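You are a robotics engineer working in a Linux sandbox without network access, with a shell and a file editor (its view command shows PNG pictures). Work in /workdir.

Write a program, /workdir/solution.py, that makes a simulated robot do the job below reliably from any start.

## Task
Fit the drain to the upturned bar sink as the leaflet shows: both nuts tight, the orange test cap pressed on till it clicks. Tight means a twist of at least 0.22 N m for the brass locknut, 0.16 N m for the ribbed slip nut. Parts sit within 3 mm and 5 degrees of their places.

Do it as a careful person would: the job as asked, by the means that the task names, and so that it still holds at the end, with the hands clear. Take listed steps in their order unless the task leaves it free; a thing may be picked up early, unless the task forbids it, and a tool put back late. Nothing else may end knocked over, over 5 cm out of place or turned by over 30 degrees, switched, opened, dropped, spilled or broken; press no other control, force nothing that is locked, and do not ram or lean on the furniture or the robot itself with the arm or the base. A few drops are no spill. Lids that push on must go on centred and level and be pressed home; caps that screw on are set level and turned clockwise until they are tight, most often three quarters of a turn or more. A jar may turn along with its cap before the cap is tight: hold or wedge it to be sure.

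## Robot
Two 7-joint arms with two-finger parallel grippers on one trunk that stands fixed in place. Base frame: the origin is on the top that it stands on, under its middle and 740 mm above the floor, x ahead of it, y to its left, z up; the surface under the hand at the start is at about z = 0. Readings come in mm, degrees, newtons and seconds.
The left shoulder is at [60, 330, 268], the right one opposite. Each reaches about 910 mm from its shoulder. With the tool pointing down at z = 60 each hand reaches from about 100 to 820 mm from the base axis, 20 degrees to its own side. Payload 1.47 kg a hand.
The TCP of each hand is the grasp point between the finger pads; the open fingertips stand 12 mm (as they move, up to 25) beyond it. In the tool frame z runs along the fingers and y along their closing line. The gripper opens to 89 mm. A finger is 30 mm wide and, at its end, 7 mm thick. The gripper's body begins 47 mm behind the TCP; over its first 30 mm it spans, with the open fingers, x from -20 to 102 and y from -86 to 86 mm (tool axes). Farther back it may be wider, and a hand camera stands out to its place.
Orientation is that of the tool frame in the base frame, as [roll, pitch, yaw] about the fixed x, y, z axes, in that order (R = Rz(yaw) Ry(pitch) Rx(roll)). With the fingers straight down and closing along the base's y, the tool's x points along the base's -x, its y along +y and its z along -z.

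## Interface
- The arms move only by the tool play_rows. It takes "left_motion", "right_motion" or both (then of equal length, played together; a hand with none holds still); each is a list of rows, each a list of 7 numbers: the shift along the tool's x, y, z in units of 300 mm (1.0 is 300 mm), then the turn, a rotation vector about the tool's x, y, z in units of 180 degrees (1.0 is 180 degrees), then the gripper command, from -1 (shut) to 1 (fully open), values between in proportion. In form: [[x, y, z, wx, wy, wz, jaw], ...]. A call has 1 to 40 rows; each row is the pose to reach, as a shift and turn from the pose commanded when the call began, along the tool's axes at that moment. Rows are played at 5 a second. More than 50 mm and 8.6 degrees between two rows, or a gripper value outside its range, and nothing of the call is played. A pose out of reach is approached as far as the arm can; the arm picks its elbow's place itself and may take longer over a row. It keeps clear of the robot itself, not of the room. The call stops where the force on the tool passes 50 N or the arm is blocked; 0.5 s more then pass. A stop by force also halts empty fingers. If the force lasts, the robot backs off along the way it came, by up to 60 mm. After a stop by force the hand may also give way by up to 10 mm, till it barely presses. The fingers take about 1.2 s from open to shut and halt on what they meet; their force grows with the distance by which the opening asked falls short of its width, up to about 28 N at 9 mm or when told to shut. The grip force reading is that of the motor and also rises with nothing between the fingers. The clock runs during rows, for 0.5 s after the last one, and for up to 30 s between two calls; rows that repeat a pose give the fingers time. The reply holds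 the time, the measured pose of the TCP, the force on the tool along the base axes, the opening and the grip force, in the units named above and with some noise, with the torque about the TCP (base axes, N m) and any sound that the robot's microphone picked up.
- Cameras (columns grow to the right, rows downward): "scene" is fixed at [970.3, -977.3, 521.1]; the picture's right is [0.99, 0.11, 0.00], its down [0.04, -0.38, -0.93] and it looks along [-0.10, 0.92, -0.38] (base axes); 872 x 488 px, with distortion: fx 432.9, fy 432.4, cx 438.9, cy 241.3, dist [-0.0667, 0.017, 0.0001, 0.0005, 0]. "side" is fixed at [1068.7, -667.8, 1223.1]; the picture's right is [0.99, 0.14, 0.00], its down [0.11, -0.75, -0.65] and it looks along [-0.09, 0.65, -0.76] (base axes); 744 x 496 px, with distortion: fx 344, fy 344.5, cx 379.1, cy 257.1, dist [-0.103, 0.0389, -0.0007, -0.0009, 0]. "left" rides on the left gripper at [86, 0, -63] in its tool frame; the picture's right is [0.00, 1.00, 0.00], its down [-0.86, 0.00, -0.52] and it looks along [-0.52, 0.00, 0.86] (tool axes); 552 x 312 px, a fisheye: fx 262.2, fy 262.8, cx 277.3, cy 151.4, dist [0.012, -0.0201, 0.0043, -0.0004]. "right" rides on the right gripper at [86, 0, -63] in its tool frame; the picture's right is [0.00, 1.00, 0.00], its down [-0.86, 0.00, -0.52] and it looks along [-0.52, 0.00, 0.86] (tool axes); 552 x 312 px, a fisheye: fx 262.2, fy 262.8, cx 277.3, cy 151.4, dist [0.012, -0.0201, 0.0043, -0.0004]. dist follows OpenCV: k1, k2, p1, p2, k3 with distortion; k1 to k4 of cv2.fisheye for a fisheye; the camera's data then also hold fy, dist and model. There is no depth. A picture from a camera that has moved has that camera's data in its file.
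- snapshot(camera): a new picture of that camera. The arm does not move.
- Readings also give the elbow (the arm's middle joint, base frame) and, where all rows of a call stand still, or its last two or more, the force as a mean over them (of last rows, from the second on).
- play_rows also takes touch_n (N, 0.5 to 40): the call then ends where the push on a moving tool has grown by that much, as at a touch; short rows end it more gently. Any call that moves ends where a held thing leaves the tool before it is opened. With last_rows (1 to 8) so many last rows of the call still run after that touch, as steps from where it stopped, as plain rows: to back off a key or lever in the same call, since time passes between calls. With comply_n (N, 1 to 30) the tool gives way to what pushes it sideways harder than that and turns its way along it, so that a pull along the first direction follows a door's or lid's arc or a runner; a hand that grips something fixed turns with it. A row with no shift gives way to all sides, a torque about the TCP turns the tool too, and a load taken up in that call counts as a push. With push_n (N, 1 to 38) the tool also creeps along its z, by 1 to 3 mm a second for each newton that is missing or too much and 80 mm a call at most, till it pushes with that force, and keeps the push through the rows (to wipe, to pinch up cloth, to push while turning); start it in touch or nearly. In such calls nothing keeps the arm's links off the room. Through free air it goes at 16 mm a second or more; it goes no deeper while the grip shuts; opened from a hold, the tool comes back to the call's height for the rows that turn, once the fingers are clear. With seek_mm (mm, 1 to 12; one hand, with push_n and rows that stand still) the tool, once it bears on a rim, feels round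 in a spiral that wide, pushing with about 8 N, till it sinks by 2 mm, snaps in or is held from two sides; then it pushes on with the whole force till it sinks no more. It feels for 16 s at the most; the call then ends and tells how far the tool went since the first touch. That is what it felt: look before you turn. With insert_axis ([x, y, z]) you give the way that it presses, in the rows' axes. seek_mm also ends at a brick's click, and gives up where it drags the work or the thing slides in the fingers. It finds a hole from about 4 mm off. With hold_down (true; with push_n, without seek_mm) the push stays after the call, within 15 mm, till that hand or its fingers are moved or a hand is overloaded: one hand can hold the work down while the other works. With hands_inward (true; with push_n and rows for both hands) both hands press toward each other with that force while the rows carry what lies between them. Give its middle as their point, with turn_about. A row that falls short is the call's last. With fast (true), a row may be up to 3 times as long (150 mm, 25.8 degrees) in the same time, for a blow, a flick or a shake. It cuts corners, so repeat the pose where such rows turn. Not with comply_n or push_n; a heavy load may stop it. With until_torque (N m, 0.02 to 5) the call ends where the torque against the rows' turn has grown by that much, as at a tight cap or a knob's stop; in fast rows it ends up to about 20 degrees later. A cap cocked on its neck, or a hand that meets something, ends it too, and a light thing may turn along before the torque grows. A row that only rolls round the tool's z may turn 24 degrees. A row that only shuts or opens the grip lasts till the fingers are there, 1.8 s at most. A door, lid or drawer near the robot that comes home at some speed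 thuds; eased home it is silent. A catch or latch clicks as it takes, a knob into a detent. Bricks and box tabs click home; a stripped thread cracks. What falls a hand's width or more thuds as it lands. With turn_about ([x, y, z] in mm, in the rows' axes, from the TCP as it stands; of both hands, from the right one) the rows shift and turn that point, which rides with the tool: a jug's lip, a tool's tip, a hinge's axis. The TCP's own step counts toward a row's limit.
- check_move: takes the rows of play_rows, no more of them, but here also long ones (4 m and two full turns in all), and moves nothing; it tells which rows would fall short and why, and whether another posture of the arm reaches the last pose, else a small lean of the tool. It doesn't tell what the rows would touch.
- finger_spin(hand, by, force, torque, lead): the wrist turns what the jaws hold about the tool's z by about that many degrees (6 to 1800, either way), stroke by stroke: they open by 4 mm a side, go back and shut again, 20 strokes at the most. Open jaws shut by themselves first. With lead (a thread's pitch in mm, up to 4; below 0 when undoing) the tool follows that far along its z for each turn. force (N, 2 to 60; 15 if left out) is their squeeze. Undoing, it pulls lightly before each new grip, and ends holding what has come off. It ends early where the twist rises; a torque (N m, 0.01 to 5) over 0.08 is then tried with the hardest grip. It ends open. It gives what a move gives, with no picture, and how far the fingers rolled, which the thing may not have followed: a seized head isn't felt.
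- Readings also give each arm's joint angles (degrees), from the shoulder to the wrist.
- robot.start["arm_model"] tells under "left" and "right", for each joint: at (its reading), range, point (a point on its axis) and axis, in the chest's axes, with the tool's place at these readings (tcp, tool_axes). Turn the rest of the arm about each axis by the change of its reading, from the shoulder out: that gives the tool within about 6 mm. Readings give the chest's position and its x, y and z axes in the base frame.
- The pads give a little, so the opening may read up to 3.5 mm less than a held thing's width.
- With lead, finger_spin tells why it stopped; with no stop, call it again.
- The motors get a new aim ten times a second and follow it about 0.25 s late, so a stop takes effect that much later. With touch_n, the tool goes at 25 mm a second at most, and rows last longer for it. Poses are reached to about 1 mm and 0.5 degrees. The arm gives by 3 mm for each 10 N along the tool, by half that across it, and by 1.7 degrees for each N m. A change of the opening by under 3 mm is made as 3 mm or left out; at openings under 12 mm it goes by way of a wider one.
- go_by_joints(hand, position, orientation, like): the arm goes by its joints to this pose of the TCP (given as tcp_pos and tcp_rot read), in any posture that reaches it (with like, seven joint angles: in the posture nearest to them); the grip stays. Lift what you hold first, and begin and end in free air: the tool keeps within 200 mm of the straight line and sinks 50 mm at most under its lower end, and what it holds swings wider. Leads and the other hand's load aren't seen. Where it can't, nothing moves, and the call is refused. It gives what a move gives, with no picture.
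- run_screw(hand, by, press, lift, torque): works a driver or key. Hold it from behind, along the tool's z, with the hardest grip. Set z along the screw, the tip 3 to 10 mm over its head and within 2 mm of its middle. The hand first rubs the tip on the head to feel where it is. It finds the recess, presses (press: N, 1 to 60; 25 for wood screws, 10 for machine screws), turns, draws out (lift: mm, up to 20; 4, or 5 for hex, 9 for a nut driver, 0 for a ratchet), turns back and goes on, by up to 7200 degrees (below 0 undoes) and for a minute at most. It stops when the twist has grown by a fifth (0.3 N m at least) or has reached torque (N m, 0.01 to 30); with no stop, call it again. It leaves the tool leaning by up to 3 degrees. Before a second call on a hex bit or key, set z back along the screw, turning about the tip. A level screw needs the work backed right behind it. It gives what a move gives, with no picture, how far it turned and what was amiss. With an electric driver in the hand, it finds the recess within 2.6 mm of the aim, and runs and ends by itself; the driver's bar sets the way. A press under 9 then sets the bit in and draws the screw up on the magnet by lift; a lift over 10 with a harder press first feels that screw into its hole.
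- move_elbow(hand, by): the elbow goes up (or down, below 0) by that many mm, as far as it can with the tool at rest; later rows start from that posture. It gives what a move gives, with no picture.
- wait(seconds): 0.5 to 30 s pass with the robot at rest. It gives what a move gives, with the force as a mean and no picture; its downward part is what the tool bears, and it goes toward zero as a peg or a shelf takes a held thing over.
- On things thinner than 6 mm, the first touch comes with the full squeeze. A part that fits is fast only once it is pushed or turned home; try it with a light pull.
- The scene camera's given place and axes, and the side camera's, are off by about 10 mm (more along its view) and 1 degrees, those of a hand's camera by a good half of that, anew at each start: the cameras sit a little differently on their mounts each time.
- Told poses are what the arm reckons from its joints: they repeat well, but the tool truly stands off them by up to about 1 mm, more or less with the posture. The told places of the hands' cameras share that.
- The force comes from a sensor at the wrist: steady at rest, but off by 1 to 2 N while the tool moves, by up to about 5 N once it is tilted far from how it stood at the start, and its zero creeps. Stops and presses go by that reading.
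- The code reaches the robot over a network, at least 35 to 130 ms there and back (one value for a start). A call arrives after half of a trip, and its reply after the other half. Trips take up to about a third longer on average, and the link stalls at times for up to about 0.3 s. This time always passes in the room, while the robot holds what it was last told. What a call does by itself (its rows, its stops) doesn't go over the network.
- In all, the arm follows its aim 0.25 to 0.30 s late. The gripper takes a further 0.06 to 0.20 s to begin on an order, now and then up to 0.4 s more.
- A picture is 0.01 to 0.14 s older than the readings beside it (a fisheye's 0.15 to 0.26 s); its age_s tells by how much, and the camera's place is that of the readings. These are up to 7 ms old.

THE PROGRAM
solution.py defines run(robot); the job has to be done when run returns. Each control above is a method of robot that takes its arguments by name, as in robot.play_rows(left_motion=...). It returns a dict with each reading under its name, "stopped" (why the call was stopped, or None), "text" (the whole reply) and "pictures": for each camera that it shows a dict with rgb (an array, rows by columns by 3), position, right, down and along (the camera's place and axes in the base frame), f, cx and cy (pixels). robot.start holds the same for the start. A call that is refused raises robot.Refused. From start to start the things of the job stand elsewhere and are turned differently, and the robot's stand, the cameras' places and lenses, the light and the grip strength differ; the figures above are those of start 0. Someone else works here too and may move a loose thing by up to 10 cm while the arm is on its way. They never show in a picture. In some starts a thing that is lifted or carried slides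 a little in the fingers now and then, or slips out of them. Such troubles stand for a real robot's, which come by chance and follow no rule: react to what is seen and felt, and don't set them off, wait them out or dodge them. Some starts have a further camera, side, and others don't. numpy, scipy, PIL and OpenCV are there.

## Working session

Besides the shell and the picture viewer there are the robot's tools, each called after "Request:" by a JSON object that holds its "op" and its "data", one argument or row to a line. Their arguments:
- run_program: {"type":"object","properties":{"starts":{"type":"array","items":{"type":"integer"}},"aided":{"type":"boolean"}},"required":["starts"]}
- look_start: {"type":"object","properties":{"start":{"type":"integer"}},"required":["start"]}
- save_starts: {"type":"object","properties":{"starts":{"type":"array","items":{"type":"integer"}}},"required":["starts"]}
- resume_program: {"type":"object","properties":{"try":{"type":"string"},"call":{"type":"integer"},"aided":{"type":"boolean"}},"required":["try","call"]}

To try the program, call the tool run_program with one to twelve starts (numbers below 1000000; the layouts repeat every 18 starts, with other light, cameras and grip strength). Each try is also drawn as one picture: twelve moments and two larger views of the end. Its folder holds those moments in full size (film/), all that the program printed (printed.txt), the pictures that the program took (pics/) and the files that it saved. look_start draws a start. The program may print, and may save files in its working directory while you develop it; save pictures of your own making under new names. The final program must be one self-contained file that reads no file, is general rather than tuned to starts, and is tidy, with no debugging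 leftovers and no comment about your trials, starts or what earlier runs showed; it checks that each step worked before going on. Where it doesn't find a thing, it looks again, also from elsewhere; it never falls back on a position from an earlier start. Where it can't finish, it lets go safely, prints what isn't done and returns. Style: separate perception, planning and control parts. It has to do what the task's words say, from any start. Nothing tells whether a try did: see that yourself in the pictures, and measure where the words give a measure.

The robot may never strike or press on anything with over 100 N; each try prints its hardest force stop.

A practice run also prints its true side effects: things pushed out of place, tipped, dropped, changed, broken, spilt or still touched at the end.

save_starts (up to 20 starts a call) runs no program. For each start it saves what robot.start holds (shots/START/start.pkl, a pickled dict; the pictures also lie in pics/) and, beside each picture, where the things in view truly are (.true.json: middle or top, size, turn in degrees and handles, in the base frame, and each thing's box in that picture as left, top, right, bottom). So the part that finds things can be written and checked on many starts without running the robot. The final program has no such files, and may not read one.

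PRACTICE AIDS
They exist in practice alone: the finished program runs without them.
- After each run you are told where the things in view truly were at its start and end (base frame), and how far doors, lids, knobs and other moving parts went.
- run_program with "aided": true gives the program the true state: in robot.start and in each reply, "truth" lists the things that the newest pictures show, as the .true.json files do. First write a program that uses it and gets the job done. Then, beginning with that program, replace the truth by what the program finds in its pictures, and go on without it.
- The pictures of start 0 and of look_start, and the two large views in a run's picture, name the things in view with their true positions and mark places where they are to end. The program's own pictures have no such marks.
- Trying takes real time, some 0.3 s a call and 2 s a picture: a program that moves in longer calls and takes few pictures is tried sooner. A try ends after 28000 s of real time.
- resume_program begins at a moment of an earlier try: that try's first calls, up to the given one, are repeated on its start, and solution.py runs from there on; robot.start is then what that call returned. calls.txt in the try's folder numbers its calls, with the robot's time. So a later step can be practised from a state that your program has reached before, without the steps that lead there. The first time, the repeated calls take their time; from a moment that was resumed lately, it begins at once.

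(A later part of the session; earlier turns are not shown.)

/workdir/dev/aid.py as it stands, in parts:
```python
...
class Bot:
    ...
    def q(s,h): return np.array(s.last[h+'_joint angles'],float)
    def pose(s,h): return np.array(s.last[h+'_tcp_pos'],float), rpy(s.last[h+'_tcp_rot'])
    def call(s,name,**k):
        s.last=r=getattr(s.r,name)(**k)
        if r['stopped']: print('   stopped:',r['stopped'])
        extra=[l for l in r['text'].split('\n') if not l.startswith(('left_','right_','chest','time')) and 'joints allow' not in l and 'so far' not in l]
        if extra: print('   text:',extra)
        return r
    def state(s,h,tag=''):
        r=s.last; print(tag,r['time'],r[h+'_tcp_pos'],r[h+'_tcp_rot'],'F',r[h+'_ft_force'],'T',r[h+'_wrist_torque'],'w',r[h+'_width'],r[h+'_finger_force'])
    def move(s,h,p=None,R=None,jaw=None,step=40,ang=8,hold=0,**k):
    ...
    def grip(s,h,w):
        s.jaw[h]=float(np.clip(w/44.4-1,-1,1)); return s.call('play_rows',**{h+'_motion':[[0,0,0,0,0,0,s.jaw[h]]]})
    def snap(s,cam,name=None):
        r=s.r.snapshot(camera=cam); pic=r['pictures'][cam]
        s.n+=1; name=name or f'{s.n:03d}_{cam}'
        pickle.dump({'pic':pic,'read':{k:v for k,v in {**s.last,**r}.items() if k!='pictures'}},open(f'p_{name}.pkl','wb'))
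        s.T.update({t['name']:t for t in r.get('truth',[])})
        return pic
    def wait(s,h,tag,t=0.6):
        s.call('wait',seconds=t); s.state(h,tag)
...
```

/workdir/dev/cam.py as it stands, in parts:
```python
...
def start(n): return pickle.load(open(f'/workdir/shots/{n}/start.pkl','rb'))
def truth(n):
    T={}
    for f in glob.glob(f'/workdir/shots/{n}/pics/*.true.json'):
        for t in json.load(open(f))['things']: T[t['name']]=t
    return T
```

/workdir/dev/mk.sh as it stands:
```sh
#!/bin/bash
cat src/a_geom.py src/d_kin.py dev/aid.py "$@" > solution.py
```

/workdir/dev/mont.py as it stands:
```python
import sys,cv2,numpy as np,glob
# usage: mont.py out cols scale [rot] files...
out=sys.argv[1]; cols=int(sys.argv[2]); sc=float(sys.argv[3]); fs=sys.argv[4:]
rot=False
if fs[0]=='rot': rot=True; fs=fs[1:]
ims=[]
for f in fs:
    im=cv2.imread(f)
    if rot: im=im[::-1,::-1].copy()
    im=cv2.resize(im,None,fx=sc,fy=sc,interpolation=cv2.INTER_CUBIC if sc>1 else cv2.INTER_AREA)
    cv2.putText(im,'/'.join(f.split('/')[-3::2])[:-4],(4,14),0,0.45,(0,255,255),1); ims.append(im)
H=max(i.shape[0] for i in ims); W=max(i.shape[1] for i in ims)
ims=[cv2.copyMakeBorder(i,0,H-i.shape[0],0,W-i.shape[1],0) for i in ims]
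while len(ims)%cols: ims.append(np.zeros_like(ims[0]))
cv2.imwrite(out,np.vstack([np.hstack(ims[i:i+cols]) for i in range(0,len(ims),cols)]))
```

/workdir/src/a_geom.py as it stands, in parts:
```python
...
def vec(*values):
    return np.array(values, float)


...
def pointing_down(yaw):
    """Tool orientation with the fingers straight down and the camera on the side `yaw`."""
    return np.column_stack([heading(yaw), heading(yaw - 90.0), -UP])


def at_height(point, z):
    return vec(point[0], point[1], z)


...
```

Request:
{"op": "resume_program", "data": {
  "try": "007_start0",
  "call": 11,
  "aided": true
}}

```text
start 0: the program ran to its end; ended at 54 s after 39 calls; force stops 1, the hardest at 50 N; side effects: none; picture: runs/008_start0/film.png
truly, at the start (base frame, mm): upturned bar sink middle [492.0, 37.0, 70.0], turned -74.0 degrees; rubber gasket middle [609.0, -223.0, 23.0], turned 101.0 degrees; friction ring middle [544.0, -308.0, 22.0], turned 101.0 degrees; tailpiece washer middle [474.0, 485.0, 6.0], turned 35.0 degrees; flanged tailpiece middle [472.0, 310.0, 47.0], turned 163.0 degrees; brass locknut middle [452.0, -255.0, 27.0], turned 101.0 degrees; ribbed slip nut middle [633.0, 443.0, 9.0], turned -54.0 degrees; test cap middle [346.0, 393.0, 10.0], turned -162.0 degrees; leaflet middle [199.0, -36.0, 133.0], turned 90.0 degrees; pipe board middle [490.0, 360.0, 15.0], turned 90.0 degrees; ring board middle [537.0, -273.0, 11.0], turned 101.0 degrees
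truly, at the end (base frame, mm): upturned bar sink middle [492.0, 37.0, 70.0], turned -74.0 degrees; rubber gasket middle [606.0, -223.0, 23.0], turned 102.0 degrees; friction ring middle [542.0, -308.0, 22.0], turned 101.0 degrees; tailpiece washer middle [474.0, 485.0, 6.0], turned 35.0 degrees; flanged tailpiece middle [472.0, 310.0, 47.0], turned 163.0 degrees; brass locknut middle [451.0, -255.0, 27.0], turned 101.0 degrees; ribbed slip nut middle [633.0, 443.0, 9.0], turned -54.0 degrees; test cap middle [346.0, 393.0, 10.0], turned -162.0 degrees; ring board middle [536.0, -274.0, 11.0], turned 101.0 degrees; leaflet middle [199.0, -36.0, 133.0], turned 90.0 degrees; pipe board middle [490.0, 360.0, 15.0], turned 90.0 degrees
commanded pose now lies on the row's line, as far along as the tool got
   text: ["stopped in row 1 (right hand): the force on the tool changed by as much as was asked; the commanded pose now lies on the row's line, as far along as the tool got"]
grip 42 34.5 [609.2, -222.8, 48.7] [-179.6, 0.3, 100.5] F [0.7, 0.3, 1.7] T [0.08, -0.01, 0.0] w 42.3 0.3
   lift 36.6 [609.9, -223.0, 63.4] [-179.9, 0.5, 101.2] F [0.0, -0.1, -0.1] T [0.01, 0.0, 0.0] w 42.3 0.0
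    {'name': 'rubber gasket', 'centre': [609.0, -224.0, 23.0], 'size': [60.0, 60.0, 4.0], 'yaw': 102.0, 'tilt': 0, 'foot_top_z': [21.0, 25.0]}
   stopped: stopped in row 1 (right hand): the force on the tool changed by as much as was asked; the commanded pose now lies on the row's line, as far along as the tool got
   text: ["stopped in row 1 (right hand): the force on the tool changed by as much as was asked; the commanded pose now lies on the row's line, as far along as the tool got"]
grip 36 40.6 [609.4, -223.2, 49.5] [180.0, 0.5, 101.1] F [0.0, 0.1, 1.8] T [0.06, -0.03, -0.02] w 35.3 0.1
   lift 42.7 [609.6, -222.4, 63.0] [-179.5, 0.4, 100.6] F [0.0, -0.3, -0.2] T [0.05, 0.0, 0.0] w 35.3 0.1
    {'name': 'rubber gasket', 'centre': [609.0, -224.0, 23.0], 'size': [60.0, 60.0, 4.0], 'yaw': 102.0, 'tilt': 0, 'foot_top_z': [21.0, 25.0]}
   stopped: stopped in row 1 (right hand): the force on the tool changed by as much as was asked; the commanded pose now lies on the row's line, as far along as the tool got
   text: ["stopped in row 1 (right hand): the force on the tool changed by as much as was asked; the commanded pose now lies on the row's line, as far along as the tool got"]
grip 0 47.1 [609.8, -222.6, 49.3] [-179.7, 0.4, 100.8] F [0.0, -0.1, 0.0] T [0.02, 0.0, -0.01] w 0.0 20.1
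   lift 49.1 [608.7, -222.5, 63.4] [-179.7, 0.4, 100.8] F [0.0, -0.1, 0.1] T [0.03, 0.0, 0.0] w 0.0 20.2
    {'name': 'rubber gasket', 'centre': [607.0, -224.0, 23.0], 'size': [60.0, 60.0, 4.0], 'yaw': 103.0, 'tilt': 0, 'foot_top_z': [21.0, 25.0]}
   stopped: stopped in row 1 (right hand): the force on the tool passed its limit at 50 N (the readings are from after the stop); the commanded pose is now the measured one
   text: ['stopped in row 1 (right hand): the force on the tool passed its limit at 50 N (the readings are from after the stop); the commanded pose is now the measured one']
    {'name': 'rubber gasket', 'centre': [606.0, -223.0, 23.0], 'size': [60.0, 60.0, 4.0], 'yaw': 102.0, 'tilt': 0, 'foot_top_z': [21.0, 25.0]}
```

```bash
cd /workdir; grep -v "text:\|stopped" runs/008_start0/printed.txt | head -9 | cut -c1-200; cd runs/008_start0/pics; python3 ../../../dev/mont.py /workdir/pics/m.png 3 1.0 rot $(ls *right.png | head -3)
```

```text
grip 54 16.0 [609.4, -222.9, 38.3] [-179.8, 0.3, 100.9] F [-0.2, -0.1, -0.1] T [0.01, -0.03, 0.0] w 54.9 0.6
   lift 18.1 [609.5, -223.0, 62.7] [180.0, 0.3, 101.0] F [-0.2, -0.1, 0.0] T [0.02, -0.02, -0.01] w 54.0 0.0
    {'name': 'rubber gasket', 'centre': [610.0, -223.0, 23.0], 'size': [60.0, 60.0, 4.0], 'yaw': 102.0, 'tilt': 0, 'foot_top_z': [21.0, 25.0]}
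grip 50 22.2 [610.1, -223.0, 47.5] [180.0, 0.3, 101.0] F [0.1, -0.1, 1.7] T [0.03, -0.01, -0.02] w 50.4 0.6
   lift 24.3 [608.7, -223.2, 62.6] [180.0, 0.3, 101.0] F [-0.2, -0.2, -0.1] T [0.03, -0.03, -0.01] w 50.1 0.0
    {'name': 'rubber gasket', 'centre': [610.0, -223.0, 23.0], 'size': [60.0, 60.0, 4.0], 'yaw': 102.0, 'tilt': 0, 'foot_top_z': [21.0, 25.0]}
grip 46 28.4 [609.5, -223.0, 48.3] [-180.0, 0.4, 101.0] F [0.3, -0.2, 1.8] T [0.07, -0.05, 0.0] w 46.5 0.5
   lift 30.5 [608.8, -222.9, 62.8] [-179.5, 0.3, 101.0] F [0.0, -0.1, 0.0] T [0.01, 0.0, 0.0] w 46.5 0.1
    {'name': 'rubber gasket', 'centre': [610.0, -223.0, 23.0], 'size': [60.0, 60.0, 4.0], 'yaw': 102.0, 'tilt': 0, 'foot_top_z': [21.0, 25.0]}
```

View /workdir/pics/m.png

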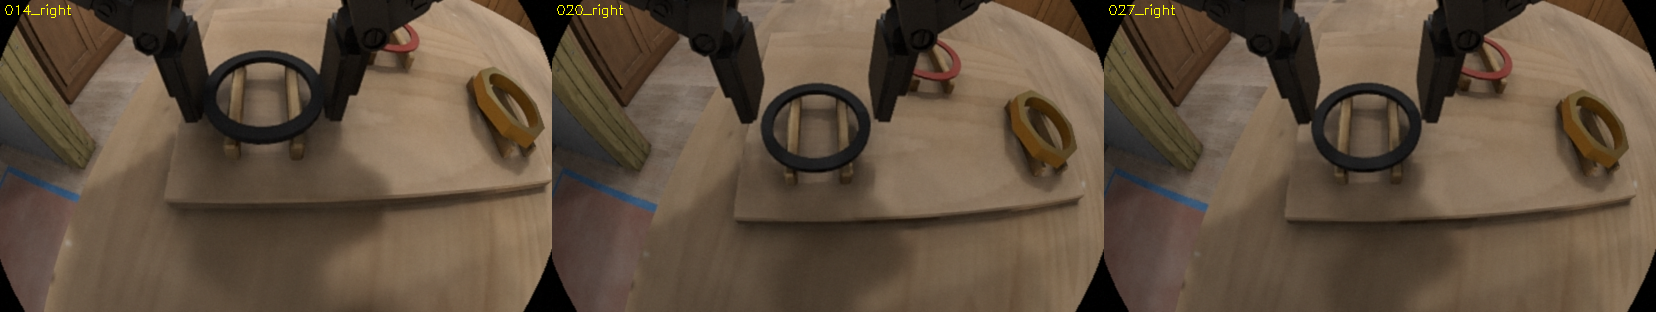

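```bash
cd /workdir; cat > dev/x3.py <<'E'
def run(robot):
    b=Bot(robot); T=b.T; h='right'
    p0,R=b.pose(h); p0[2]=40
    b.grip(h,70); b.move(h,p0,R)
    for ww in (51,47,42,35,0):
        b.grip(h,ww); b.wait(h,f'grip {ww}'); b.snap(h)
        b.move(h,p0+[0,0,25],R); b.wait(h,'   lift'); b.snap(h); print('   ',b.T['rubber gasket'])
        if b.T['rubber gasket']['centre'][2]>30: b.move(h,p0,R,touch_n=4)
        b.grip(h,70); b.move(h,p0,R,touch_n=4)
    b.move(h,p0+[0,0,40],R);b.snap(h); print('   ',b.T['rubber gasket'])
E
sed -i "s/        if r\['stopped'\]: print('   stopped:',r\['stopped'\])/        if r['stopped']: print('   stopped:',r['stopped'][:130])/; s/and 'so far' not in l\]/and 'so far' not in l and l!=r['stopped']]/" dev/aid.py; dev/mk.sh dev/x3.py
```

```text
(no output)
```

Request:
{"op": "resume_program", "data": {
  "try": "007_start0",
  "call": 11,
  "aided": true
}}

```text
start 0: the program ran to its end; ended at 62 s after 47 calls; force stops 0; side effects: none; picture: runs/009_start0/film.png
truly, at the start (base frame, mm): upturned bar sink middle [492.0, 37.0, 70.0], turned -74.0 degrees; rubber gasket middle [609.0, -223.0, 23.0], turned 101.0 degrees; friction ring middle [544.0, -308.0, 22.0], turned 101.0 degrees; tailpiece washer middle [474.0, 485.0, 6.0], turned 35.0 degrees; flanged tailpiece middle [472.0, 310.0, 47.0], turned 163.0 degrees; brass locknut middle [452.0, -255.0, 27.0], turned 101.0 degrees; ribbed slip nut middle [633.0, 443.0, 9.0], turned -54.0 degrees; test cap middle [346.0, 393.0, 10.0], turned -162.0 degrees; leaflet middle [199.0, -36.0, 133.0], turned 90.0 degrees; pipe board middle [490.0, 360.0, 15.0], turned 90.0 degrees; ring board middle [537.0, -273.0, 11.0], turned 101.0 degrees
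truly, at the end (base frame, mm): upturned bar sink middle [492.0, 37.0, 70.0], turned -74.0 degrees; rubber gasket middle [608.0, -222.0, 23.0], turned 103.0 degrees; friction ring middle [538.0, -305.0, 22.0], turned 101.0 degrees; tailpiece washer middle [474.0, 485.0, 6.0], turned 35.0 degrees; flanged tailpiece middle [472.0, 310.0, 47.0], turned 163.0 degrees; brass locknut middle [450.0, -254.0, 27.0], turned 100.0 degrees; ribbed slip nut middle [633.0, 443.0, 9.0], turned -54.0 degrees; test cap middle [346.0, 393.0, 10.0], turned -162.0 degrees; ring board middle [537.0, -272.0, 11.0], turned 101.0 degrees; leaflet middle [199.0, -36.0, 133.0], turned 90.0 degrees; pipe board middle [490.0, 360.0, 15.0], turned 90.0 degrees
grip 51 18.1 [609.4, -222.8, 39.8] [-179.9, 0.3, 100.9] F [-0.2, -0.1, -0.2] T [0.03, -0.03, -0.02] w 51.5 0.6
   lift 20.3 [609.6, -223.0, 64.8] [-179.8, 0.4, 100.9] F [0.2, 0.0, 0.0] T [0.0, 0.03, -0.02] w 51.2 0.0
    {'name': 'rubber gasket', 'centre': [610.0, -223.0, 23.0], 'size': [60.0, 60.0, 4.0], 'yaw': 102.0, 'tilt': 0, 'foot_top_z': [21.0, 25.0]}
grip 47 25.9 [608.5, -222.9, 39.9] [-179.8, 0.3, 100.9] F [-0.2, -0.2, 0.0] T [0.03, -0.02, 0.0] w 47.6 0.5
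   lift 28.3 [609.7, -222.9, 65.4] [-179.8, 0.3, 100.9] F [-0.2, -0.3, -0.4] T [0.04, -0.02, 0.0] w 47.3 0.1
    {'name': 'rubber gasket', 'centre': [609.0, -224.0, 23.0], 'size': [60.0, 60.0, 4.0], 'yaw': 102.0, 'tilt': 0, 'foot_top_z': [21.0, 25.0]}
grip 42 34.2 [609.3, -223.6, 40.2] [-179.8, 0.3, 100.9] F [-0.1, -0.3, 0.3] T [0.05, 0.01, 0.0] w 42.8 0.9
   lift 36.5 [609.2, -222.2, 64.7] [179.9, 0.9, 100.9] F [0.0, -0.1, 0.0] T [0.01, 0.0, -0.01] w 42.3 1.3
    {'name': 'rubber gasket', 'centre': [609.0, -222.0, 47.0], 'size': [60.0, 60.0, 4.0], 'yaw': 102.0, 'tilt': 1, 'foot_top_z': [45.0, 50.0]}
grip 35 43.3 [609.4, -222.9, 40.6] [-179.8, 0.4, 100.9] F [0.2, -1.1, 1.9] T [0.0, -0.06, 0.0] w 35.6 2.8
   lift 45.7 [609.1, -223.2, 64.3] [-179.7, 0.3, 100.9] F [0.0, -0.5, 0.0] T [0.07, -0.01, 0.0] w 35.6 2.2
    {'name': 'rubber gasket', 'centre': [609.0, -223.0, 47.0], 'size': [60.0, 60.0, 4.0], 'yaw': 102.0, 'tilt': 0, 'foot_top_z': [45.0, 49.0]}
grip 0 53.2 [609.5, -223.0, 40.4] [-180.0, 0.4, 101.1] F [-0.8, -0.4, 3.5] T [0.08, 0.26, 0.15] w 34.4 27.9
   lift 55.6 [609.0, -222.9, 65.9] [-179.9, 0.4, 101.0] F [-0.1, -0.1, -0.1] T [0.01, -0.01, -0.01] w 28.0 24.1
    {'name': 'rubber gasket', 'centre': [609.0, -222.0, 45.0], 'size': [60.0, 60.0, 4.0], 'yaw': 102.0, 'tilt': 4, 'foot_top_z': [41.0, 50.0]}
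   stopped: stopped in row 1 (right hand): the force on the tool changed by as much as was asked; the commanded pose now lies on the row's lin
    {'name': 'rubber gasket', 'centre': [608.0, -222.0, 23.0], 'size': [60.0, 60.0, 4.0], 'yaw': 103.0, 'tilt': 0, 'foot_top_z': [21.0, 25.0]}
```

```bash
cd /workdir; cat runs/009_start0/printed.txt | head -9 | cut -c1-200; cd runs/009_start0/pics; python3 ../../../dev/mont.py /workdir/pics/m.png 4 0.85 rot $(ls *right.png | head -12)
```

```text
grip 51 18.1 [609.4, -222.8, 39.8] [-179.9, 0.3, 100.9] F [-0.2, -0.1, -0.2] T [0.03, -0.03, -0.02] w 51.5 0.6
   lift 20.3 [609.6, -223.0, 64.8] [-179.8, 0.4, 100.9] F [0.2, 0.0, 0.0] T [0.0, 0.03, -0.02] w 51.2 0.0
    {'name': 'rubber gasket', 'centre': [610.0, -223.0, 23.0], 'size': [60.0, 60.0, 4.0], 'yaw': 102.0, 'tilt': 0, 'foot_top_z': [21.0, 25.0]}
grip 47 25.9 [608.5, -222.9, 39.9] [-179.8, 0.3, 100.9] F [-0.2, -0.2, 0.0] T [0.03, -0.02, 0.0] w 47.6 0.5
   lift 28.3 [609.7, -222.9, 65.4] [-179.8, 0.3, 100.9] F [-0.2, -0.3, -0.4] T [0.04, -0.02, 0.0] w 47.3 0.1
    {'name': 'rubber gasket', 'centre': [609.0, -224.0, 23.0], 'size': [60.0, 60.0, 4.0], 'yaw': 102.0, 'tilt': 0, 'foot_top_z': [21.0, 25.0]}
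grip 42 34.2 [609.3, -223.6, 40.2] [-179.8, 0.3, 100.9] F [-0.1, -0.3, 0.3] T [0.05, 0.01, 0.0] w 42.8 0.9
   lift 36.5 [609.2, -222.2, 64.7] [179.9, 0.9, 100.9] F [0.0, -0.1, 0.0] T [0.01, 0.0, -0.01] w 42.3 1.3
    {'name': 'rubber gasket', 'centre': [609.0, -222.0, 47.0], 'size': [60.0, 60.0, 4.0], 'yaw': 102.0, 'tilt': 1, 'foot_top_z': [45.0, 50.0]}
```

View /workdir/pics/m.png

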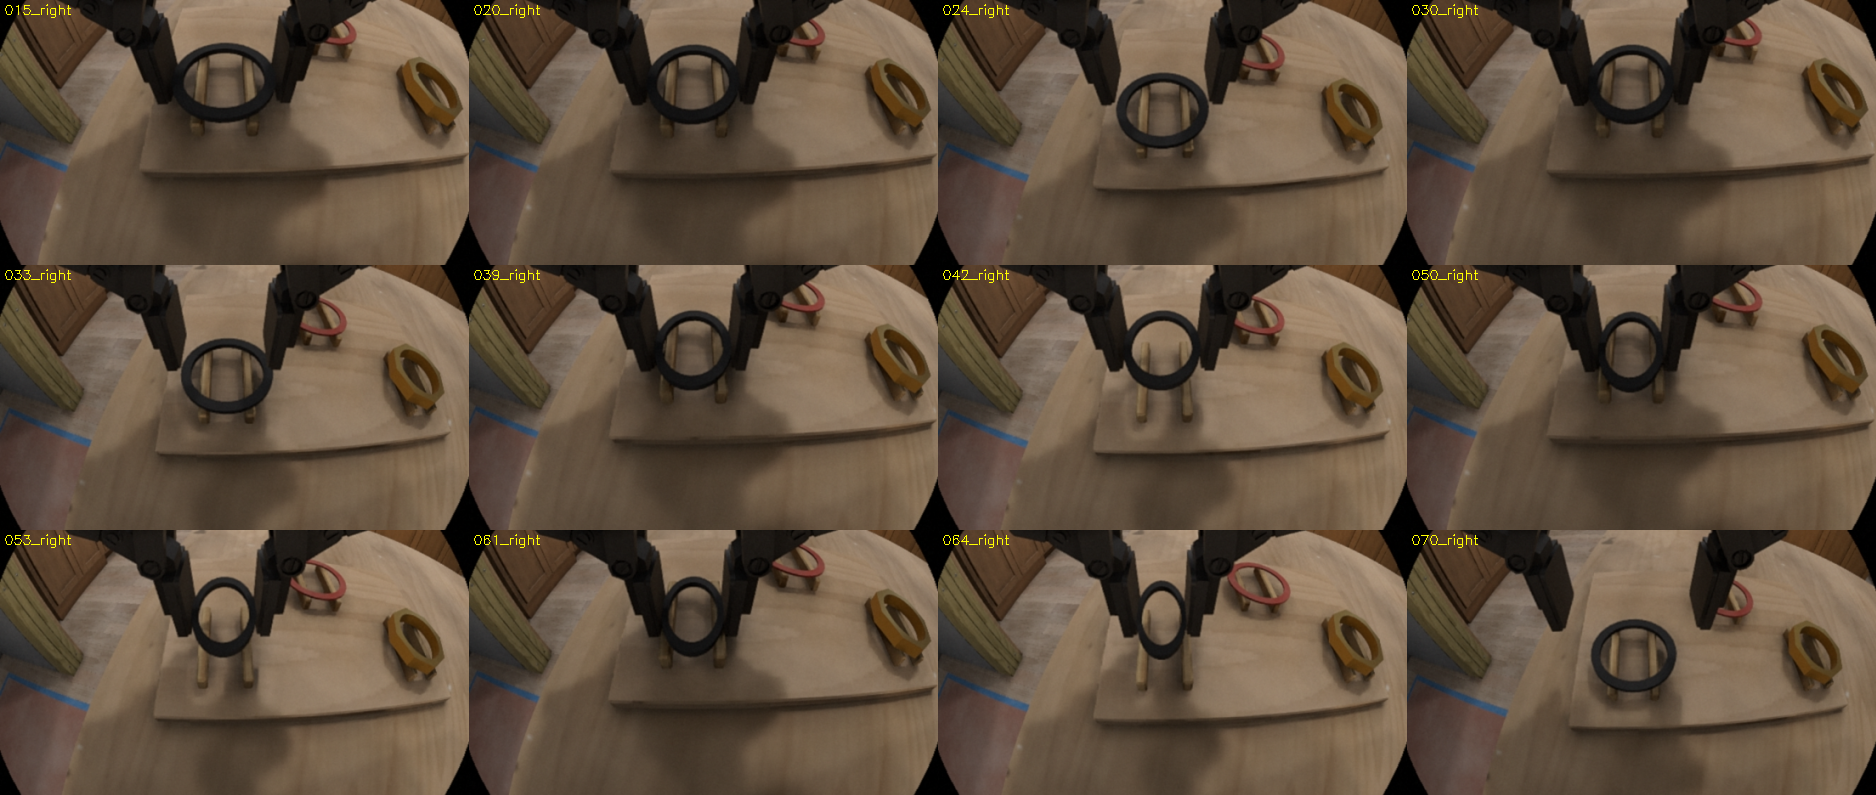

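```bash
cd /workdir; cat > dev/x3.py <<'E'
def tip(w): return 12+np.sqrt(55**2-(35.5-(89-w)/2)**2)-42
def run(robot):
    b=Bot(robot); T=b.T; h='right'; S=vec(492,37,0)
    p0,R=b.pose(h); p0[2]=19+tip(39)
    b.grip(h,70); b.move(h,p0,R); b.grip(h,39); b.wait(h,'grip')
    b.move(h,at_height(p0,200),R); b.wait(h,'lift'); b.snap(h); print(b.T['rubber gasket'])
    R=pointing_down(60)
    b.move(h,at_height(S,200),R); b.move(h,at_height(S,180),R); b.wait(h,'over'); b.snap(h); print(b.T['rubber gasket'])
    b.move(h,at_height(S,150),R,touch_n=3,step=3); b.wait(h,'touch'); b.snap(h); print(b.T['rubber gasket'])
    b.grip(h,72); b.wait(h,'open'); b.snap(h); print(b.T['rubber gasket'])
    b.move(h,at_height(S,200),R)
    for n,w,zt,p,yaw in (('friction ring',54,22,vec(544,-308,0),101),('brass locknut',0,26.5,vec(452,-255,0),78.5)):
        R=pointing_down(yaw)
        b.move(h,at_height(p,200),R)
        b.move(h,at_height(p,70),R,jaw=75/44.4-1)
        b.move(h,at_height(p,zt+21-(4 if w else 5)),R,step=15,touch_n=6); b.state(h,'down')
        b.grip(h,w)
        b.move(h,at_height(p,200),R)
        R=pointing_down(60)
        b.move(h,at_height(S,200),R); b.move(h,at_height(S,175),R)
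        b.move(h,at_height(S,110),R,touch_n=4,step=5); b.wait(h,'rest'); b.snap(h)
        if 'nut' in n: break
        b.grip(h,72); b.move(h,at_height(S,175),R,hold=2); b.snap(h); print(b.T[n]); b.move(h,at_height(S,200),R)
    print(b.T[n])
    for i in range(3):
        b.call('finger_spin',hand=h,by=360,force=20,torque=0.3,lead=2.0); b.state(h,'spin'); b.snap(h); print(b.T[n],b.T['upturned bar sink']['yaw'],b.q(h))
E
dev/mk.sh dev/x3.py
```

```text
(no output)
```

Request:
{"op": "resume_program", "data": {
  "try": "007_start0",
  "call": 11,
  "aided": true
}}

```text
start 0: the program ran to its end; ended at 149 s after 48 calls; force stops 0; side effects: none; picture: runs/010_start0/film.png
truly, at the start (base frame, mm): upturned bar sink middle [492.0, 37.0, 70.0], turned -74.0 degrees; rubber gasket middle [609.0, -223.0, 23.0], turned 101.0 degrees; friction ring middle [544.0, -308.0, 22.0], turned 101.0 degrees; tailpiece washer middle [474.0, 485.0, 6.0], turned 35.0 degrees; flanged tailpiece middle [472.0, 310.0, 47.0], turned 163.0 degrees; brass locknut middle [452.0, -255.0, 27.0], turned 101.0 degrees; ribbed slip nut middle [633.0, 443.0, 9.0], turned -54.0 degrees; test cap middle [346.0, 393.0, 10.0], turned -162.0 degrees; leaflet middle [199.0, -36.0, 133.0], turned 90.0 degrees; pipe board middle [490.0, 360.0, 15.0], turned 90.0 degrees; ring board middle [537.0, -273.0, 11.0], turned 101.0 degrees
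truly, at the end (base frame, mm): upturned bar sink middle [492.0, 37.0, 70.0], turned -74.0 degrees; rubber gasket middle [612.0, -222.0, 23.0], turned 101.0 degrees; friction ring middle [492.0, 37.0, 101.0], turned 60.0 degrees; tailpiece washer middle [474.0, 485.0, 6.0], turned 35.0 degrees; flanged tailpiece middle [472.0, 310.0, 47.0], turned 163.0 degrees; brass locknut middle [492.0, 37.0, 114.0], turned 82.0 degrees; ribbed slip nut middle [633.0, 443.0, 9.0], turned -54.0 degrees; test cap middle [346.0, 393.0, 10.0], turned -162.0 degrees; leaflet middle [199.0, -36.0, 133.0], turned 90.0 degrees; ring board middle [537.0, -273.0, 11.0], turned 101.0 degrees; pipe board middle [490.0, 360.0, 15.0], turned 90.0 degrees
5.0]}
touch 29.9 [492.0, 36.7, 149.8] [-179.9, 0.4, 60.1] F [-0.1, 0.0, -0.2] T [0.01, -0.05, 0.01] w 39.2 0.6
{'name': 'rubber gasket', 'centre': [612.0, -222.0, 23.0], 'size': [60.0, 60.0, 4.0], 'yaw': 101.0, 'tilt': 0, 'foot_top_z': [21.0, 25.0]}
open 32.7 [492.0, 36.7, 149.8] [-179.9, 0.4, 60.1] F [-0.3, -0.1, 0.2] T [0.02, -0.05, 0.0] w 72.5 0.1
{'name': 'rubber gasket', 'centre': [612.0, -222.0, 23.0], 'size': [60.0, 60.0, 4.0], 'yaw': 101.0, 'tilt': 0, 'foot_top_z': [21.0, 25.0]}
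down 39.8 [543.6, -307.6, 38.2] [-179.9, 0.0, 101.4] F [0.0, -0.2, -0.1] T [0.02, -0.01, 0.0] w 75.3 0.0
   stopped: stopped in row 13 (right hand): the force on the tool changed by as much as was asked; the commanded pose now lies on the row's li
rest 51.3 [492.7, 37.2, 121.5] [-179.9, -0.2, 60.0] F [0.4, 0.1, 0.5] T [-0.03, 0.04, 0.0] w 59.9 15.7
{'name': 'friction ring', 'centre': [492.0, 37.0, 101.0], 'size': [60.0, 60.0, 2.0], 'yaw': 60.0, 'tilt': 0, 'foot_top_z': [100.0, 102.0]}
down 61.0 [452.1, -254.8, 42.5] [179.8, -0.1, 78.3] F [0.2, -0.3, 0.0] T [0.03, 0.03, 0.0] w 74.8 0.1
   stopped: stopped in row 10 (right hand): the force on the tool changed by as much as was asked; the commanded pose now lies on the row's li
rest 71.8 [492.2, 37.1, 136.1] [179.9, 0.2, 59.8] F [0.0, -0.6, 0.3] T [0.1, -0.01, 0.01] w 57.1 28.0
{'name': 'brass locknut', 'centre': [492.0, 37.0, 120.0], 'size': [62.0, 62.0, 11.0], 'yaw': 83.0, 'tilt': 0, 'foot_top_z': [115.0, 126.0]}
   text: ['fingers rolled: 360.0', 'strokes: 3']
spin 91.5 [492.3, 37.0, 133.5] [180.0, 0.2, -120.3] F [0.3, -0.4, 0.4] T [0.05, 0.05, 0.0] w 71.7 0.0
{'name': 'brass locknut', 'centre': [492.0, 37.0, 118.0], 'size': [62.0, 62.0, 11.0], 'yaw': 82.0, 'tilt': 0, 'foot_top_z': [113.0, 124.0]} -74.0 [ 61.2  25.6 -24.1 101.5  12.4  55.3 152.4]
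   text: ['fingers rolled: 360.0', 'strokes: 3']
spin 119.7 [492.1, 37.0, 131.1] [-179.6, 0.0, -120.5] F [-0.1, -0.3, 0.3] T [0.04, -0.03, 0.01] w 71.7 0.0
{'name': 'brass locknut', 'centre': [492.0, 37.0, 116.0], 'size': [62.0, 62.0, 11.0], 'yaw': 82.0, 'tilt': 0, 'foot_top_z': [110.0, 121.0]} -74.0 [ 61.8  26.  -24.6 101.5  12.4  55.1 152.8]
   text: ['fingers rolled: 360.0', 'strokes: 3']
spin 148.5 [492.8, 36.3, 129.6] [-179.7, -0.5, -120.3] F [0.3, -0.4, 0.0] T [0.06, 0.03, 0.0] w 72.0 0.1
{'name': 'brass locknut', 'centre': [492.0, 37.0, 114.0], 'size': [62.0, 62.0, 11.0], 'yaw': 82.0, 'tilt': 0, 'foot_top_z': [108.0, 119.0]} -74.0 [ 61.5  26.5 -24.5 100.9  12.4  55.8 152.5]
```

```bash
cd /workdir; cat runs/010_start0/printed.txt | head -24 | cut -c1-200; cd runs/010_start0/pics; python3 ../../../dev/mont.py /workdir/pics/m.png 4 0.85 rot $(ls *right.png | head -12)
```

```text
grip 18.5 [610.1, -223.0, 43.6] [179.9, 0.3, 101.0] F [1.1, 0.1, 1.9] T [0.03, -0.07, -0.01] w 40.0 2.0
lift 21.4 [608.1, -223.2, 199.2] [180.0, 0.3, 101.0] F [-0.3, -0.1, 0.0] T [0.02, -0.04, 0.0] w 39.2 0.1
{'name': 'rubber gasket', 'centre': [612.0, -222.0, 23.0], 'size': [60.0, 60.0, 4.0], 'yaw': 101.0, 'tilt': 0, 'foot_top_z': [21.0, 25.0]}
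over 25.9 [492.2, 37.5, 179.6] [180.0, -0.3, 60.1] F [0.2, -0.3, 0.1] T [0.05, 0.04, -0.01] w 39.2 0.1
{'name': 'rubber gasket', 'centre': [612.0, -222.0, 23.0], 'size': [60.0, 60.0, 4.0], 'yaw': 101.0, 'tilt': 0, 'foot_top_z': [21.0, 25.0]}
touch 29.9 [492.0, 36.7, 149.8] [-179.9, 0.4, 60.1] F [-0.1, 0.0, -0.2] T [0.01, -0.05, 0.01] w 39.2 0.6
{'name': 'rubber gasket', 'centre': [612.0, -222.0, 23.0], 'size': [60.0, 60.0, 4.0], 'yaw': 101.0, 'tilt': 0, 'foot_top_z': [21.0, 25.0]}
open 32.7 [492.0, 36.7, 149.8] [-179.9, 0.4, 60.1] F [-0.3, -0.1, 0.2] T [0.02, -0.05, 0.0] w 72.5 0.1
{'name': 'rubber gasket', 'centre': [612.0, -222.0, 23.0], 'size': [60.0, 60.0, 4.0], 'yaw': 101.0, 'tilt': 0, 'foot_top_z': [21.0, 25.0]}
down 39.8 [543.6, -307.6, 38.2] [-179.9, 0.0, 101.4] F [0.0, -0.2, -0.1] T [0.02, -0.01, 0.0] w 75.3 0.0
   stopped: stopped in row 13 (right hand): the force on the tool changed by as much as was asked; the commanded pose now lies on the row's li
rest 51.3 [492.7, 37.2, 121.5] [-179.9, -0.2, 60.0] F [0.4, 0.1, 0.5] T [-0.03, 0.04, 0.0] w 59.9 15.7
{'name': 'friction ring', 'centre': [492.0, 37.0, 101.0], 'size': [60.0, 60.0, 2.0], 'yaw': 60.0, 'tilt': 0, 'foot_top_z': [100.0, 102.0]}
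down 61.0 [452.1, -254.8, 42.5] [179.8, -0.1, 78.3] F [0.2, -0.3, 0.0] T [0.03, 0.03, 0.0] w 74.8 0.1
   stopped: stopped in row 10 (right hand): the force on the tool changed by as much as was asked; the commanded pose now lies on the row's li
rest 71.8 [492.2, 37.1, 136.1] [179.9, 0.2, 59.8] F [0.0, -0.6, 0.3] T [0.1, -0.01, 0.01] w 57.1 28.0
{'name': 'brass locknut', 'centre': [492.0, 37.0, 120.0], 'size': [62.0, 62.0, 11.0], 'yaw': 83.0, 'tilt': 0, 'foot_top_z': [115.0, 126.0]}
   text: ['fingers rolled: 360.0', 'strokes: 3']
spin 91.5 [492.3, 37.0, 133.5] [180.0, 0.2, -120.3] F [0.3, -0.4, 0.4] T [0.05, 0.05, 0.0] w 71.7 0.0
{'name': 'brass locknut', 'centre': [492.0, 37.0, 118.0], 'size': [62.0, 62.0, 11.0], 'yaw': 82.0, 'tilt': 0, 'foot_top_z': [113.0, 124.0]} -74.0 [ 61.2  25.6 -24.1 101.5  12.4  55.3 152.4]
   text: ['fingers rolled: 360.0', 'strokes: 3']
spin 119.7 [492.1, 37.0, 131.1] [-179.6, 0.0, -120.5] F [-0.1, -0.3, 0.3] T [0.04, -0.03, 0.01] w 71.7 0.0
{'name': 'brass locknut', 'centre': [492.0, 37.0, 116.0], 'size': [62.0, 62.0, 11.0], 'yaw': 82.0, 'tilt': 0, 'foot_top_z': [110.0, 121.0]} -74.0 [ 61.8  26.  -24.6 101.5  12.4  55.1 152.8]
   text: ['fingers rolled: 360.0', 'strokes: 3']
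```

View /workdir/pics/m.png

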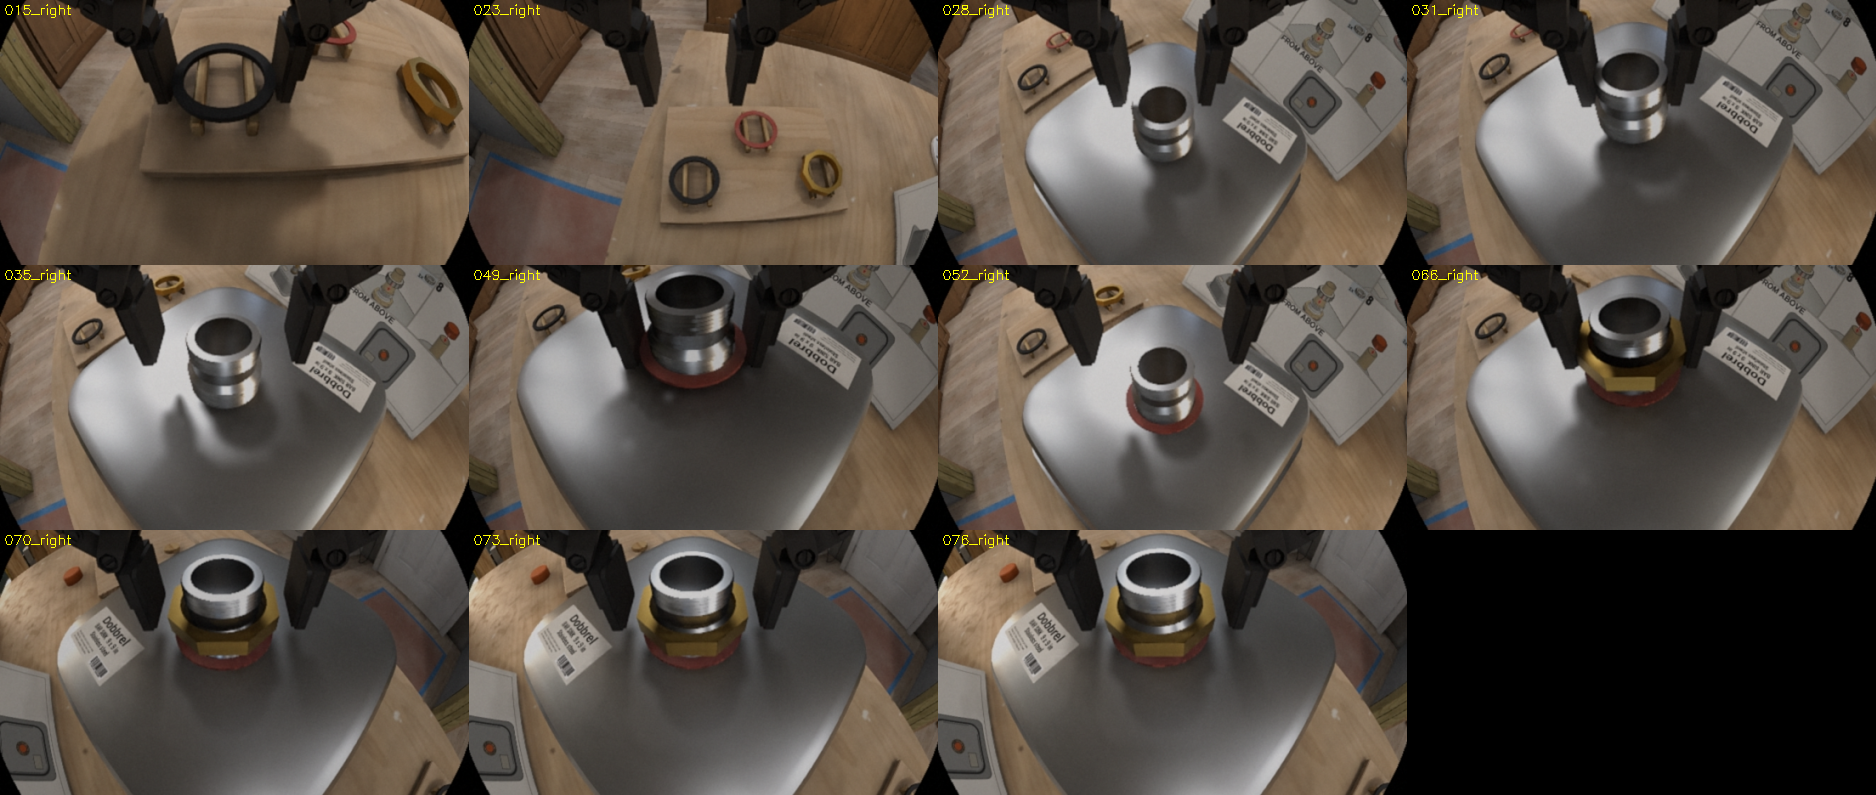

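```bash
cd /workdir; cat > dev/x3.py <<'E'
def tip(w): return 12+np.sqrt(55**2-(35.5-(89-w)/2)**2)-42
def run(robot):
    b=Bot(robot); T=b.T; h='right'; S=vec(492,37,0)
    p0,R=b.pose(h); p0[2]=39
    b.grip(h,70); b.move(h,p0,R); b.grip(h,40); b.wait(h,'grip')
    b.move(h,at_height(p0,60),R,step=8); b.wait(h,'lift'); b.snap(h); print(b.T['rubber gasket'])
    b.move(h,at_height(p0,200),R); b.wait(h,'lift'); b.snap(h); print(b.T['rubber gasket'])
    R=pointing_down(60)
    b.move(h,at_height(S,200),R); b.move(h,at_height(S,175),R); b.wait(h,'over'); b.snap(h); print(b.T['rubber gasket'])
    b.move(h,at_height(S,145),R,touch_n=3,step=3); b.wait(h,'touch'); b.snap(h); print(b.T['rubber gasket'])
    b.grip(h,72); b.wait(h,'open'); b.snap(h); print(b.T['rubber gasket'])
    b.move(h,at_height(S,200),R)
E
dev/mk.sh dev/x3.py
```

```text
(no output)
```

Request:
{"op": "resume_program", "data": {
  "try": "007_start0",
  "call": 11,
  "aided": true
}}

```text
start 0: the program ran to its end; ended at 36 s after 21 calls; force stops 0; side effects: none; picture: runs/011_start0/film.png
truly, at the start (base frame, mm): upturned bar sink middle [492.0, 37.0, 70.0], turned -74.0 degrees; rubber gasket middle [609.0, -223.0, 23.0], turned 101.0 degrees; friction ring middle [544.0, -308.0, 22.0], turned 101.0 degrees; tailpiece washer middle [474.0, 485.0, 6.0], turned 35.0 degrees; flanged tailpiece middle [472.0, 310.0, 47.0], turned 163.0 degrees; brass locknut middle [452.0, -255.0, 27.0], turned 101.0 degrees; ribbed slip nut middle [633.0, 443.0, 9.0], turned -54.0 degrees; test cap middle [346.0, 393.0, 10.0], turned -162.0 degrees; leaflet middle [199.0, -36.0, 133.0], turned 90.0 degrees; pipe board middle [490.0, 360.0, 15.0], turned 90.0 degrees; ring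 board middle [537.0, -273.0, 11.0], turned 101.0 degrees
truly, at the end (base frame, mm): upturned bar sink middle [492.0, 37.0, 70.0], turned -74.0 degrees; rubber gasket middle [493.0, 37.0, 102.0], turned 62.0 degrees; friction ring middle [544.0, -308.0, 22.0], turned 101.0 degrees; tailpiece washer middle [474.0, 485.0, 6.0], turned 35.0 degrees; flanged tailpiece middle [472.0, 310.0, 47.0], turned 163.0 degrees; brass locknut middle [452.0, -255.0, 27.0], turned 101.0 degrees; ribbed slip nut middle [633.0, 443.0, 9.0], turned -54.0 degrees; test cap middle [346.0, 393.0, 10.0], turned -162.0 degrees; leaflet middle [199.0, -36.0, 133.0], turned 90.0 degrees; ring board middle [537.0, -273.0, 11.0], turned 101.0 degrees; pipe board middle [490.0, 360.0, 15.0], turned 90.0 degrees
grip 18.3 [609.4, -222.8, 39.3] [179.7, 0.4, 100.9] F [0.0, 0.2, 1.4] T [0.02, 0.0, -0.01] w 40.9 0.7
lift 20.8 [609.8, -223.2, 58.9] [-179.8, 0.3, 100.9] F [-0.1, -0.3, -0.3] T [0.04, -0.02, -0.01] w 40.9 1.2
{'name': 'rubber gasket', 'centre': [610.0, -223.0, 43.0], 'size': [60.0, 60.0, 4.0], 'yaw': 101.0, 'tilt': 0, 'foot_top_z': [41.0, 45.0]}
lift 23.6 [609.4, -222.8, 200.6] [-179.8, 0.3, 100.9] F [0.1, 0.1, -0.2] T [-0.01, 0.01, -0.01] w 40.9 1.4
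{'name': 'rubber gasket', 'centre': [609.0, -223.0, 184.0], 'size': [60.0, 60.0, 4.0], 'yaw': 101.0, 'tilt': 0, 'foot_top_z': [182.0, 186.0]}
over 28.1 [490.9, 36.6, 175.0] [-179.9, -0.3, 60.3] F [0.0, 0.1, -0.3] T [-0.01, 0.0, 0.0] w 40.9 1.2
{'name': 'rubber gasket', 'centre': [491.0, 36.0, 159.0], 'size': [60.0, 60.0, 4.0], 'yaw': 61.0, 'tilt': 1, 'foot_top_z': [156.0, 161.0]}
   stopped: stopped in row 8 (right hand): the force on the tool changed by as much as was asked; the commanded pose now lies on the row's lin
touch 31.6 [491.8, 37.3, 159.8] [-179.9, -0.3, 60.3] F [0.2, -0.3, -0.2] T [0.01, -0.02, 0.0] w 40.9 1.3
{'name': 'rubber gasket', 'centre': [492.0, 37.0, 143.0], 'size': [60.0, 60.0, 4.0], 'yaw': 61.0, 'tilt': 0, 'foot_top_z': [141.0, 145.0]}
open 34.4 [491.8, 37.4, 159.8] [179.8, 0.1, 60.3] F [0.2, -0.3, -0.2] T [0.06, 0.04, 0.0] w 71.7 0.0
{'name': 'rubber gasket', 'centre': [493.0, 37.0, 102.0], 'size': [60.0, 60.0, 4.0], 'yaw': 62.0, 'tilt': 0, 'foot_top_z': [100.0, 104.0]}
```

```bash
cd /workdir; cd runs/011_start0/pics; python3 ../../../dev/mont.py /workdir/pics/m.png 3 1 rot $(ls *right.png | head -12)
```

```text
(no output)
```

View /workdir/pics/m.png

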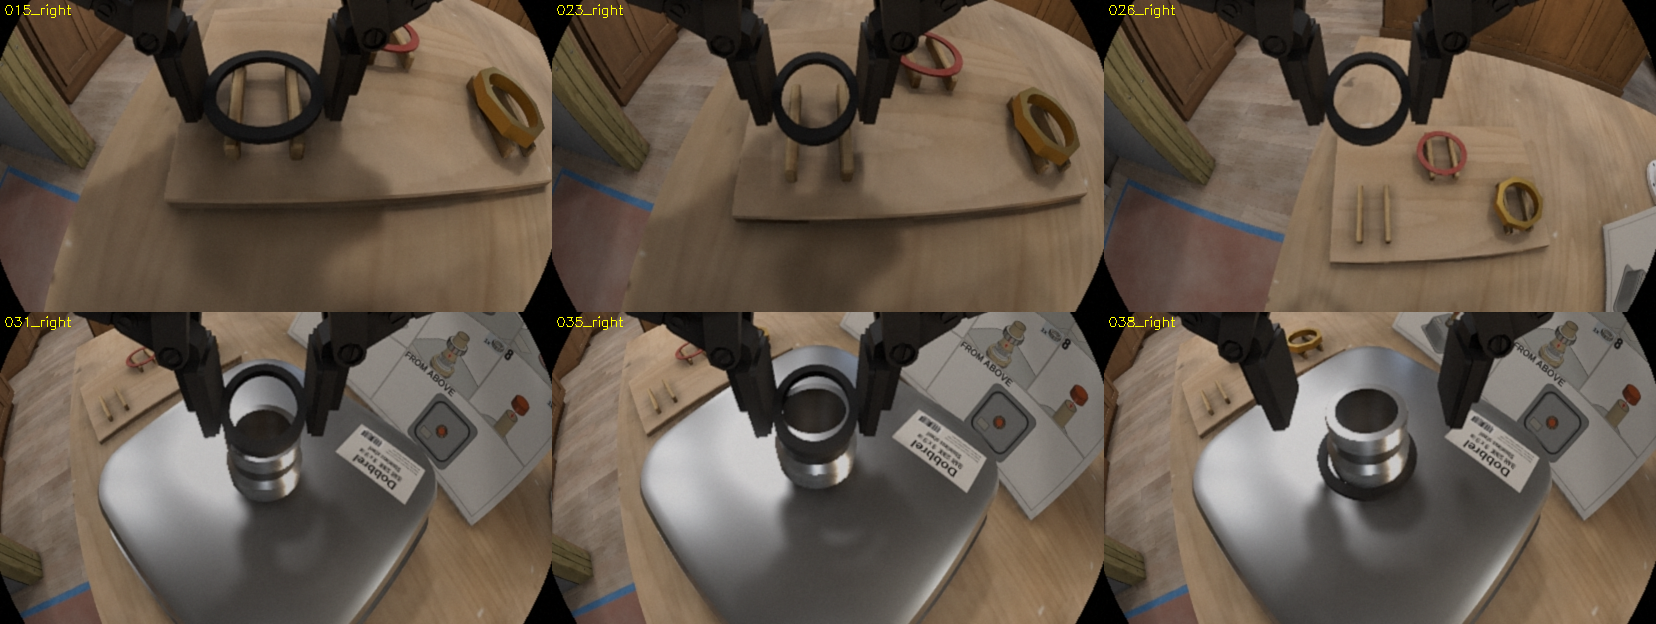

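```bash
cd /workdir; cat dev/t2.py | head -40; python3 - <<'E'
import sys; sys.path.insert(0,'dev')
from cam import *
for s in range(18):
    T=truth(s); st=start(s)
    f=lambda n:('%4d,%4d,%2d t%-2d'%(*T[n]['centre'],T[n]['tilt']) if n in T else '      -         ')
    L=T['leaflet']; P=T['pipe board']
    print('%2d'%s,'W',f('tailpiece washer'),'T',f('flanged tailpiece'),'S',f('ribbed slip nut'),'C',f('test cap'),'| P %d,%d y%d'%(*P['centre'][:2],P['yaw']),'L %d,%d y%d'%(*L['centre'][:2],L['yaw']),'qL',np.round(st['left_joint angles'][:4]).astype(int),'qR',np.round(st['right_joint angles'][:3]).astype(int))
E
```

```text
import sys,time; sys.path.insert(0,'dev')
from cam import start,truth
exec(open('src/a_geom.py').read()); exec(open('src/d_kin.py').read())
np.set_printoptions(precision=0,suppress=True,linewidth=200)
DY={0:0,1:-8,2:52,3:0,4:0,5:-18,6:-8,7:22,8:-10,9:22,10:12,11:-18,12:72,13:42,14:52,15:-18,16:47}
def world(s,shift=0):
    T=truth(s); L=T['leaflet']; c=vec(*L['centre']); u=heading(L['yaw']); f=heading(L['yaw']-90); c=c-u*shift
    top=at_height(c-f*83,265); bot=at_height(c+f*96,0); n=unit(top-bot)
    B=[Block((top+bot)/2,vec(210,np.linalg.norm(top-bot)/2,3),np.column_stack([u,n,np.cross(u,n)])),Block(at_height(c-f*35,50),vec(210,60,50),np.column_stack([u,f,UP]))]
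    S=T['upturned bar sink']; B+=[Block(at_height(S['centre'],50),vec(115,115,50),turn(UP,S['yaw'])),Block.capsule(at_height(S['centre'],100),at_height(S['centre'],215),25)]
    B+=[Block(vec(300,0,-50),vec(2000,2000,50)),Block.capsule((-30,0,80),(-175,0,700),32)]
    if s in (4,17): o,a=(vec(572,732,0),-42) if s==4 else (vec(588,712,0),-47)
    else: o,a=vec(68,668+DY[s],0),0
    R=turn(UP,a); P=lambda x,y,z:o+R@vec(x-68,y-668,z)
    B+=[Block.capsule(P(0,140,458),P(0,510,458),10),Block(P(10,1000,500),vec(50,490,1000),R),Block(P(-385,330,400),vec(90,120,400),R)]
    return B
if __name__=='__main__':
  for s in range(18):
    d=start(s); K={h:Kinematics(d,h) for h in ('left','right')}; q={h:vec(*d[h+'_joint angles']) for h in K}
    B=world(s)
    print(s,'start clearance',[[int(K[h].clearance(q[h][None],[b])[0]) for b in (B[0],B[5],B[6],B[7])] for h in K])
    T=truth(s)
    for n,t in T.items():
        if n in('leaflet','pipe board','ring board'): continue
        out=[]
        for h in K:
            best=(-99,None)
            for yaw in (0,90,-90,180):
                p=at_height(t['centre'],170 if 'sink' in n else max(25,t['foot_top_z'][1]))
                Q=K[h].postures_for(p,pointing_down(yaw))
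                if len(Q):
                    c=K[h].clearance(Q,B[:2]+B[5:]); i=np.argmax(np.minimum(c,40)-0.1*np.abs(Q[:,4]))
                    if c[i]>best[0]: best=(int(c[i]),Q[i][:5])
            out.append(f'{h} {best[0]:3d} {str(best[1]):30s}')
        print('    ',n.ljust(18),*out)
 0 W  474, 485, 6 t0  T  472, 310,47 t0  S  633, 443, 9 t0  C  346, 393,10 t0  | P 490,360 y90 L 199,-36 y90 qL [ 19 -47  11 141] qR [37 -8  4]
 1 W  584, 227, 8 t8  T  318, 363,17 t92 S  610, 446, 9 t0  C  543, 315,19 t0  | P 467,308 y96 L 190,51 y88 qL [ 20 -46  10 136] qR [ 43 -16   5]Traceback (most recent call last):
  File "<stdin>", line 6, in <module>
KeyError: 'pipe board'
```

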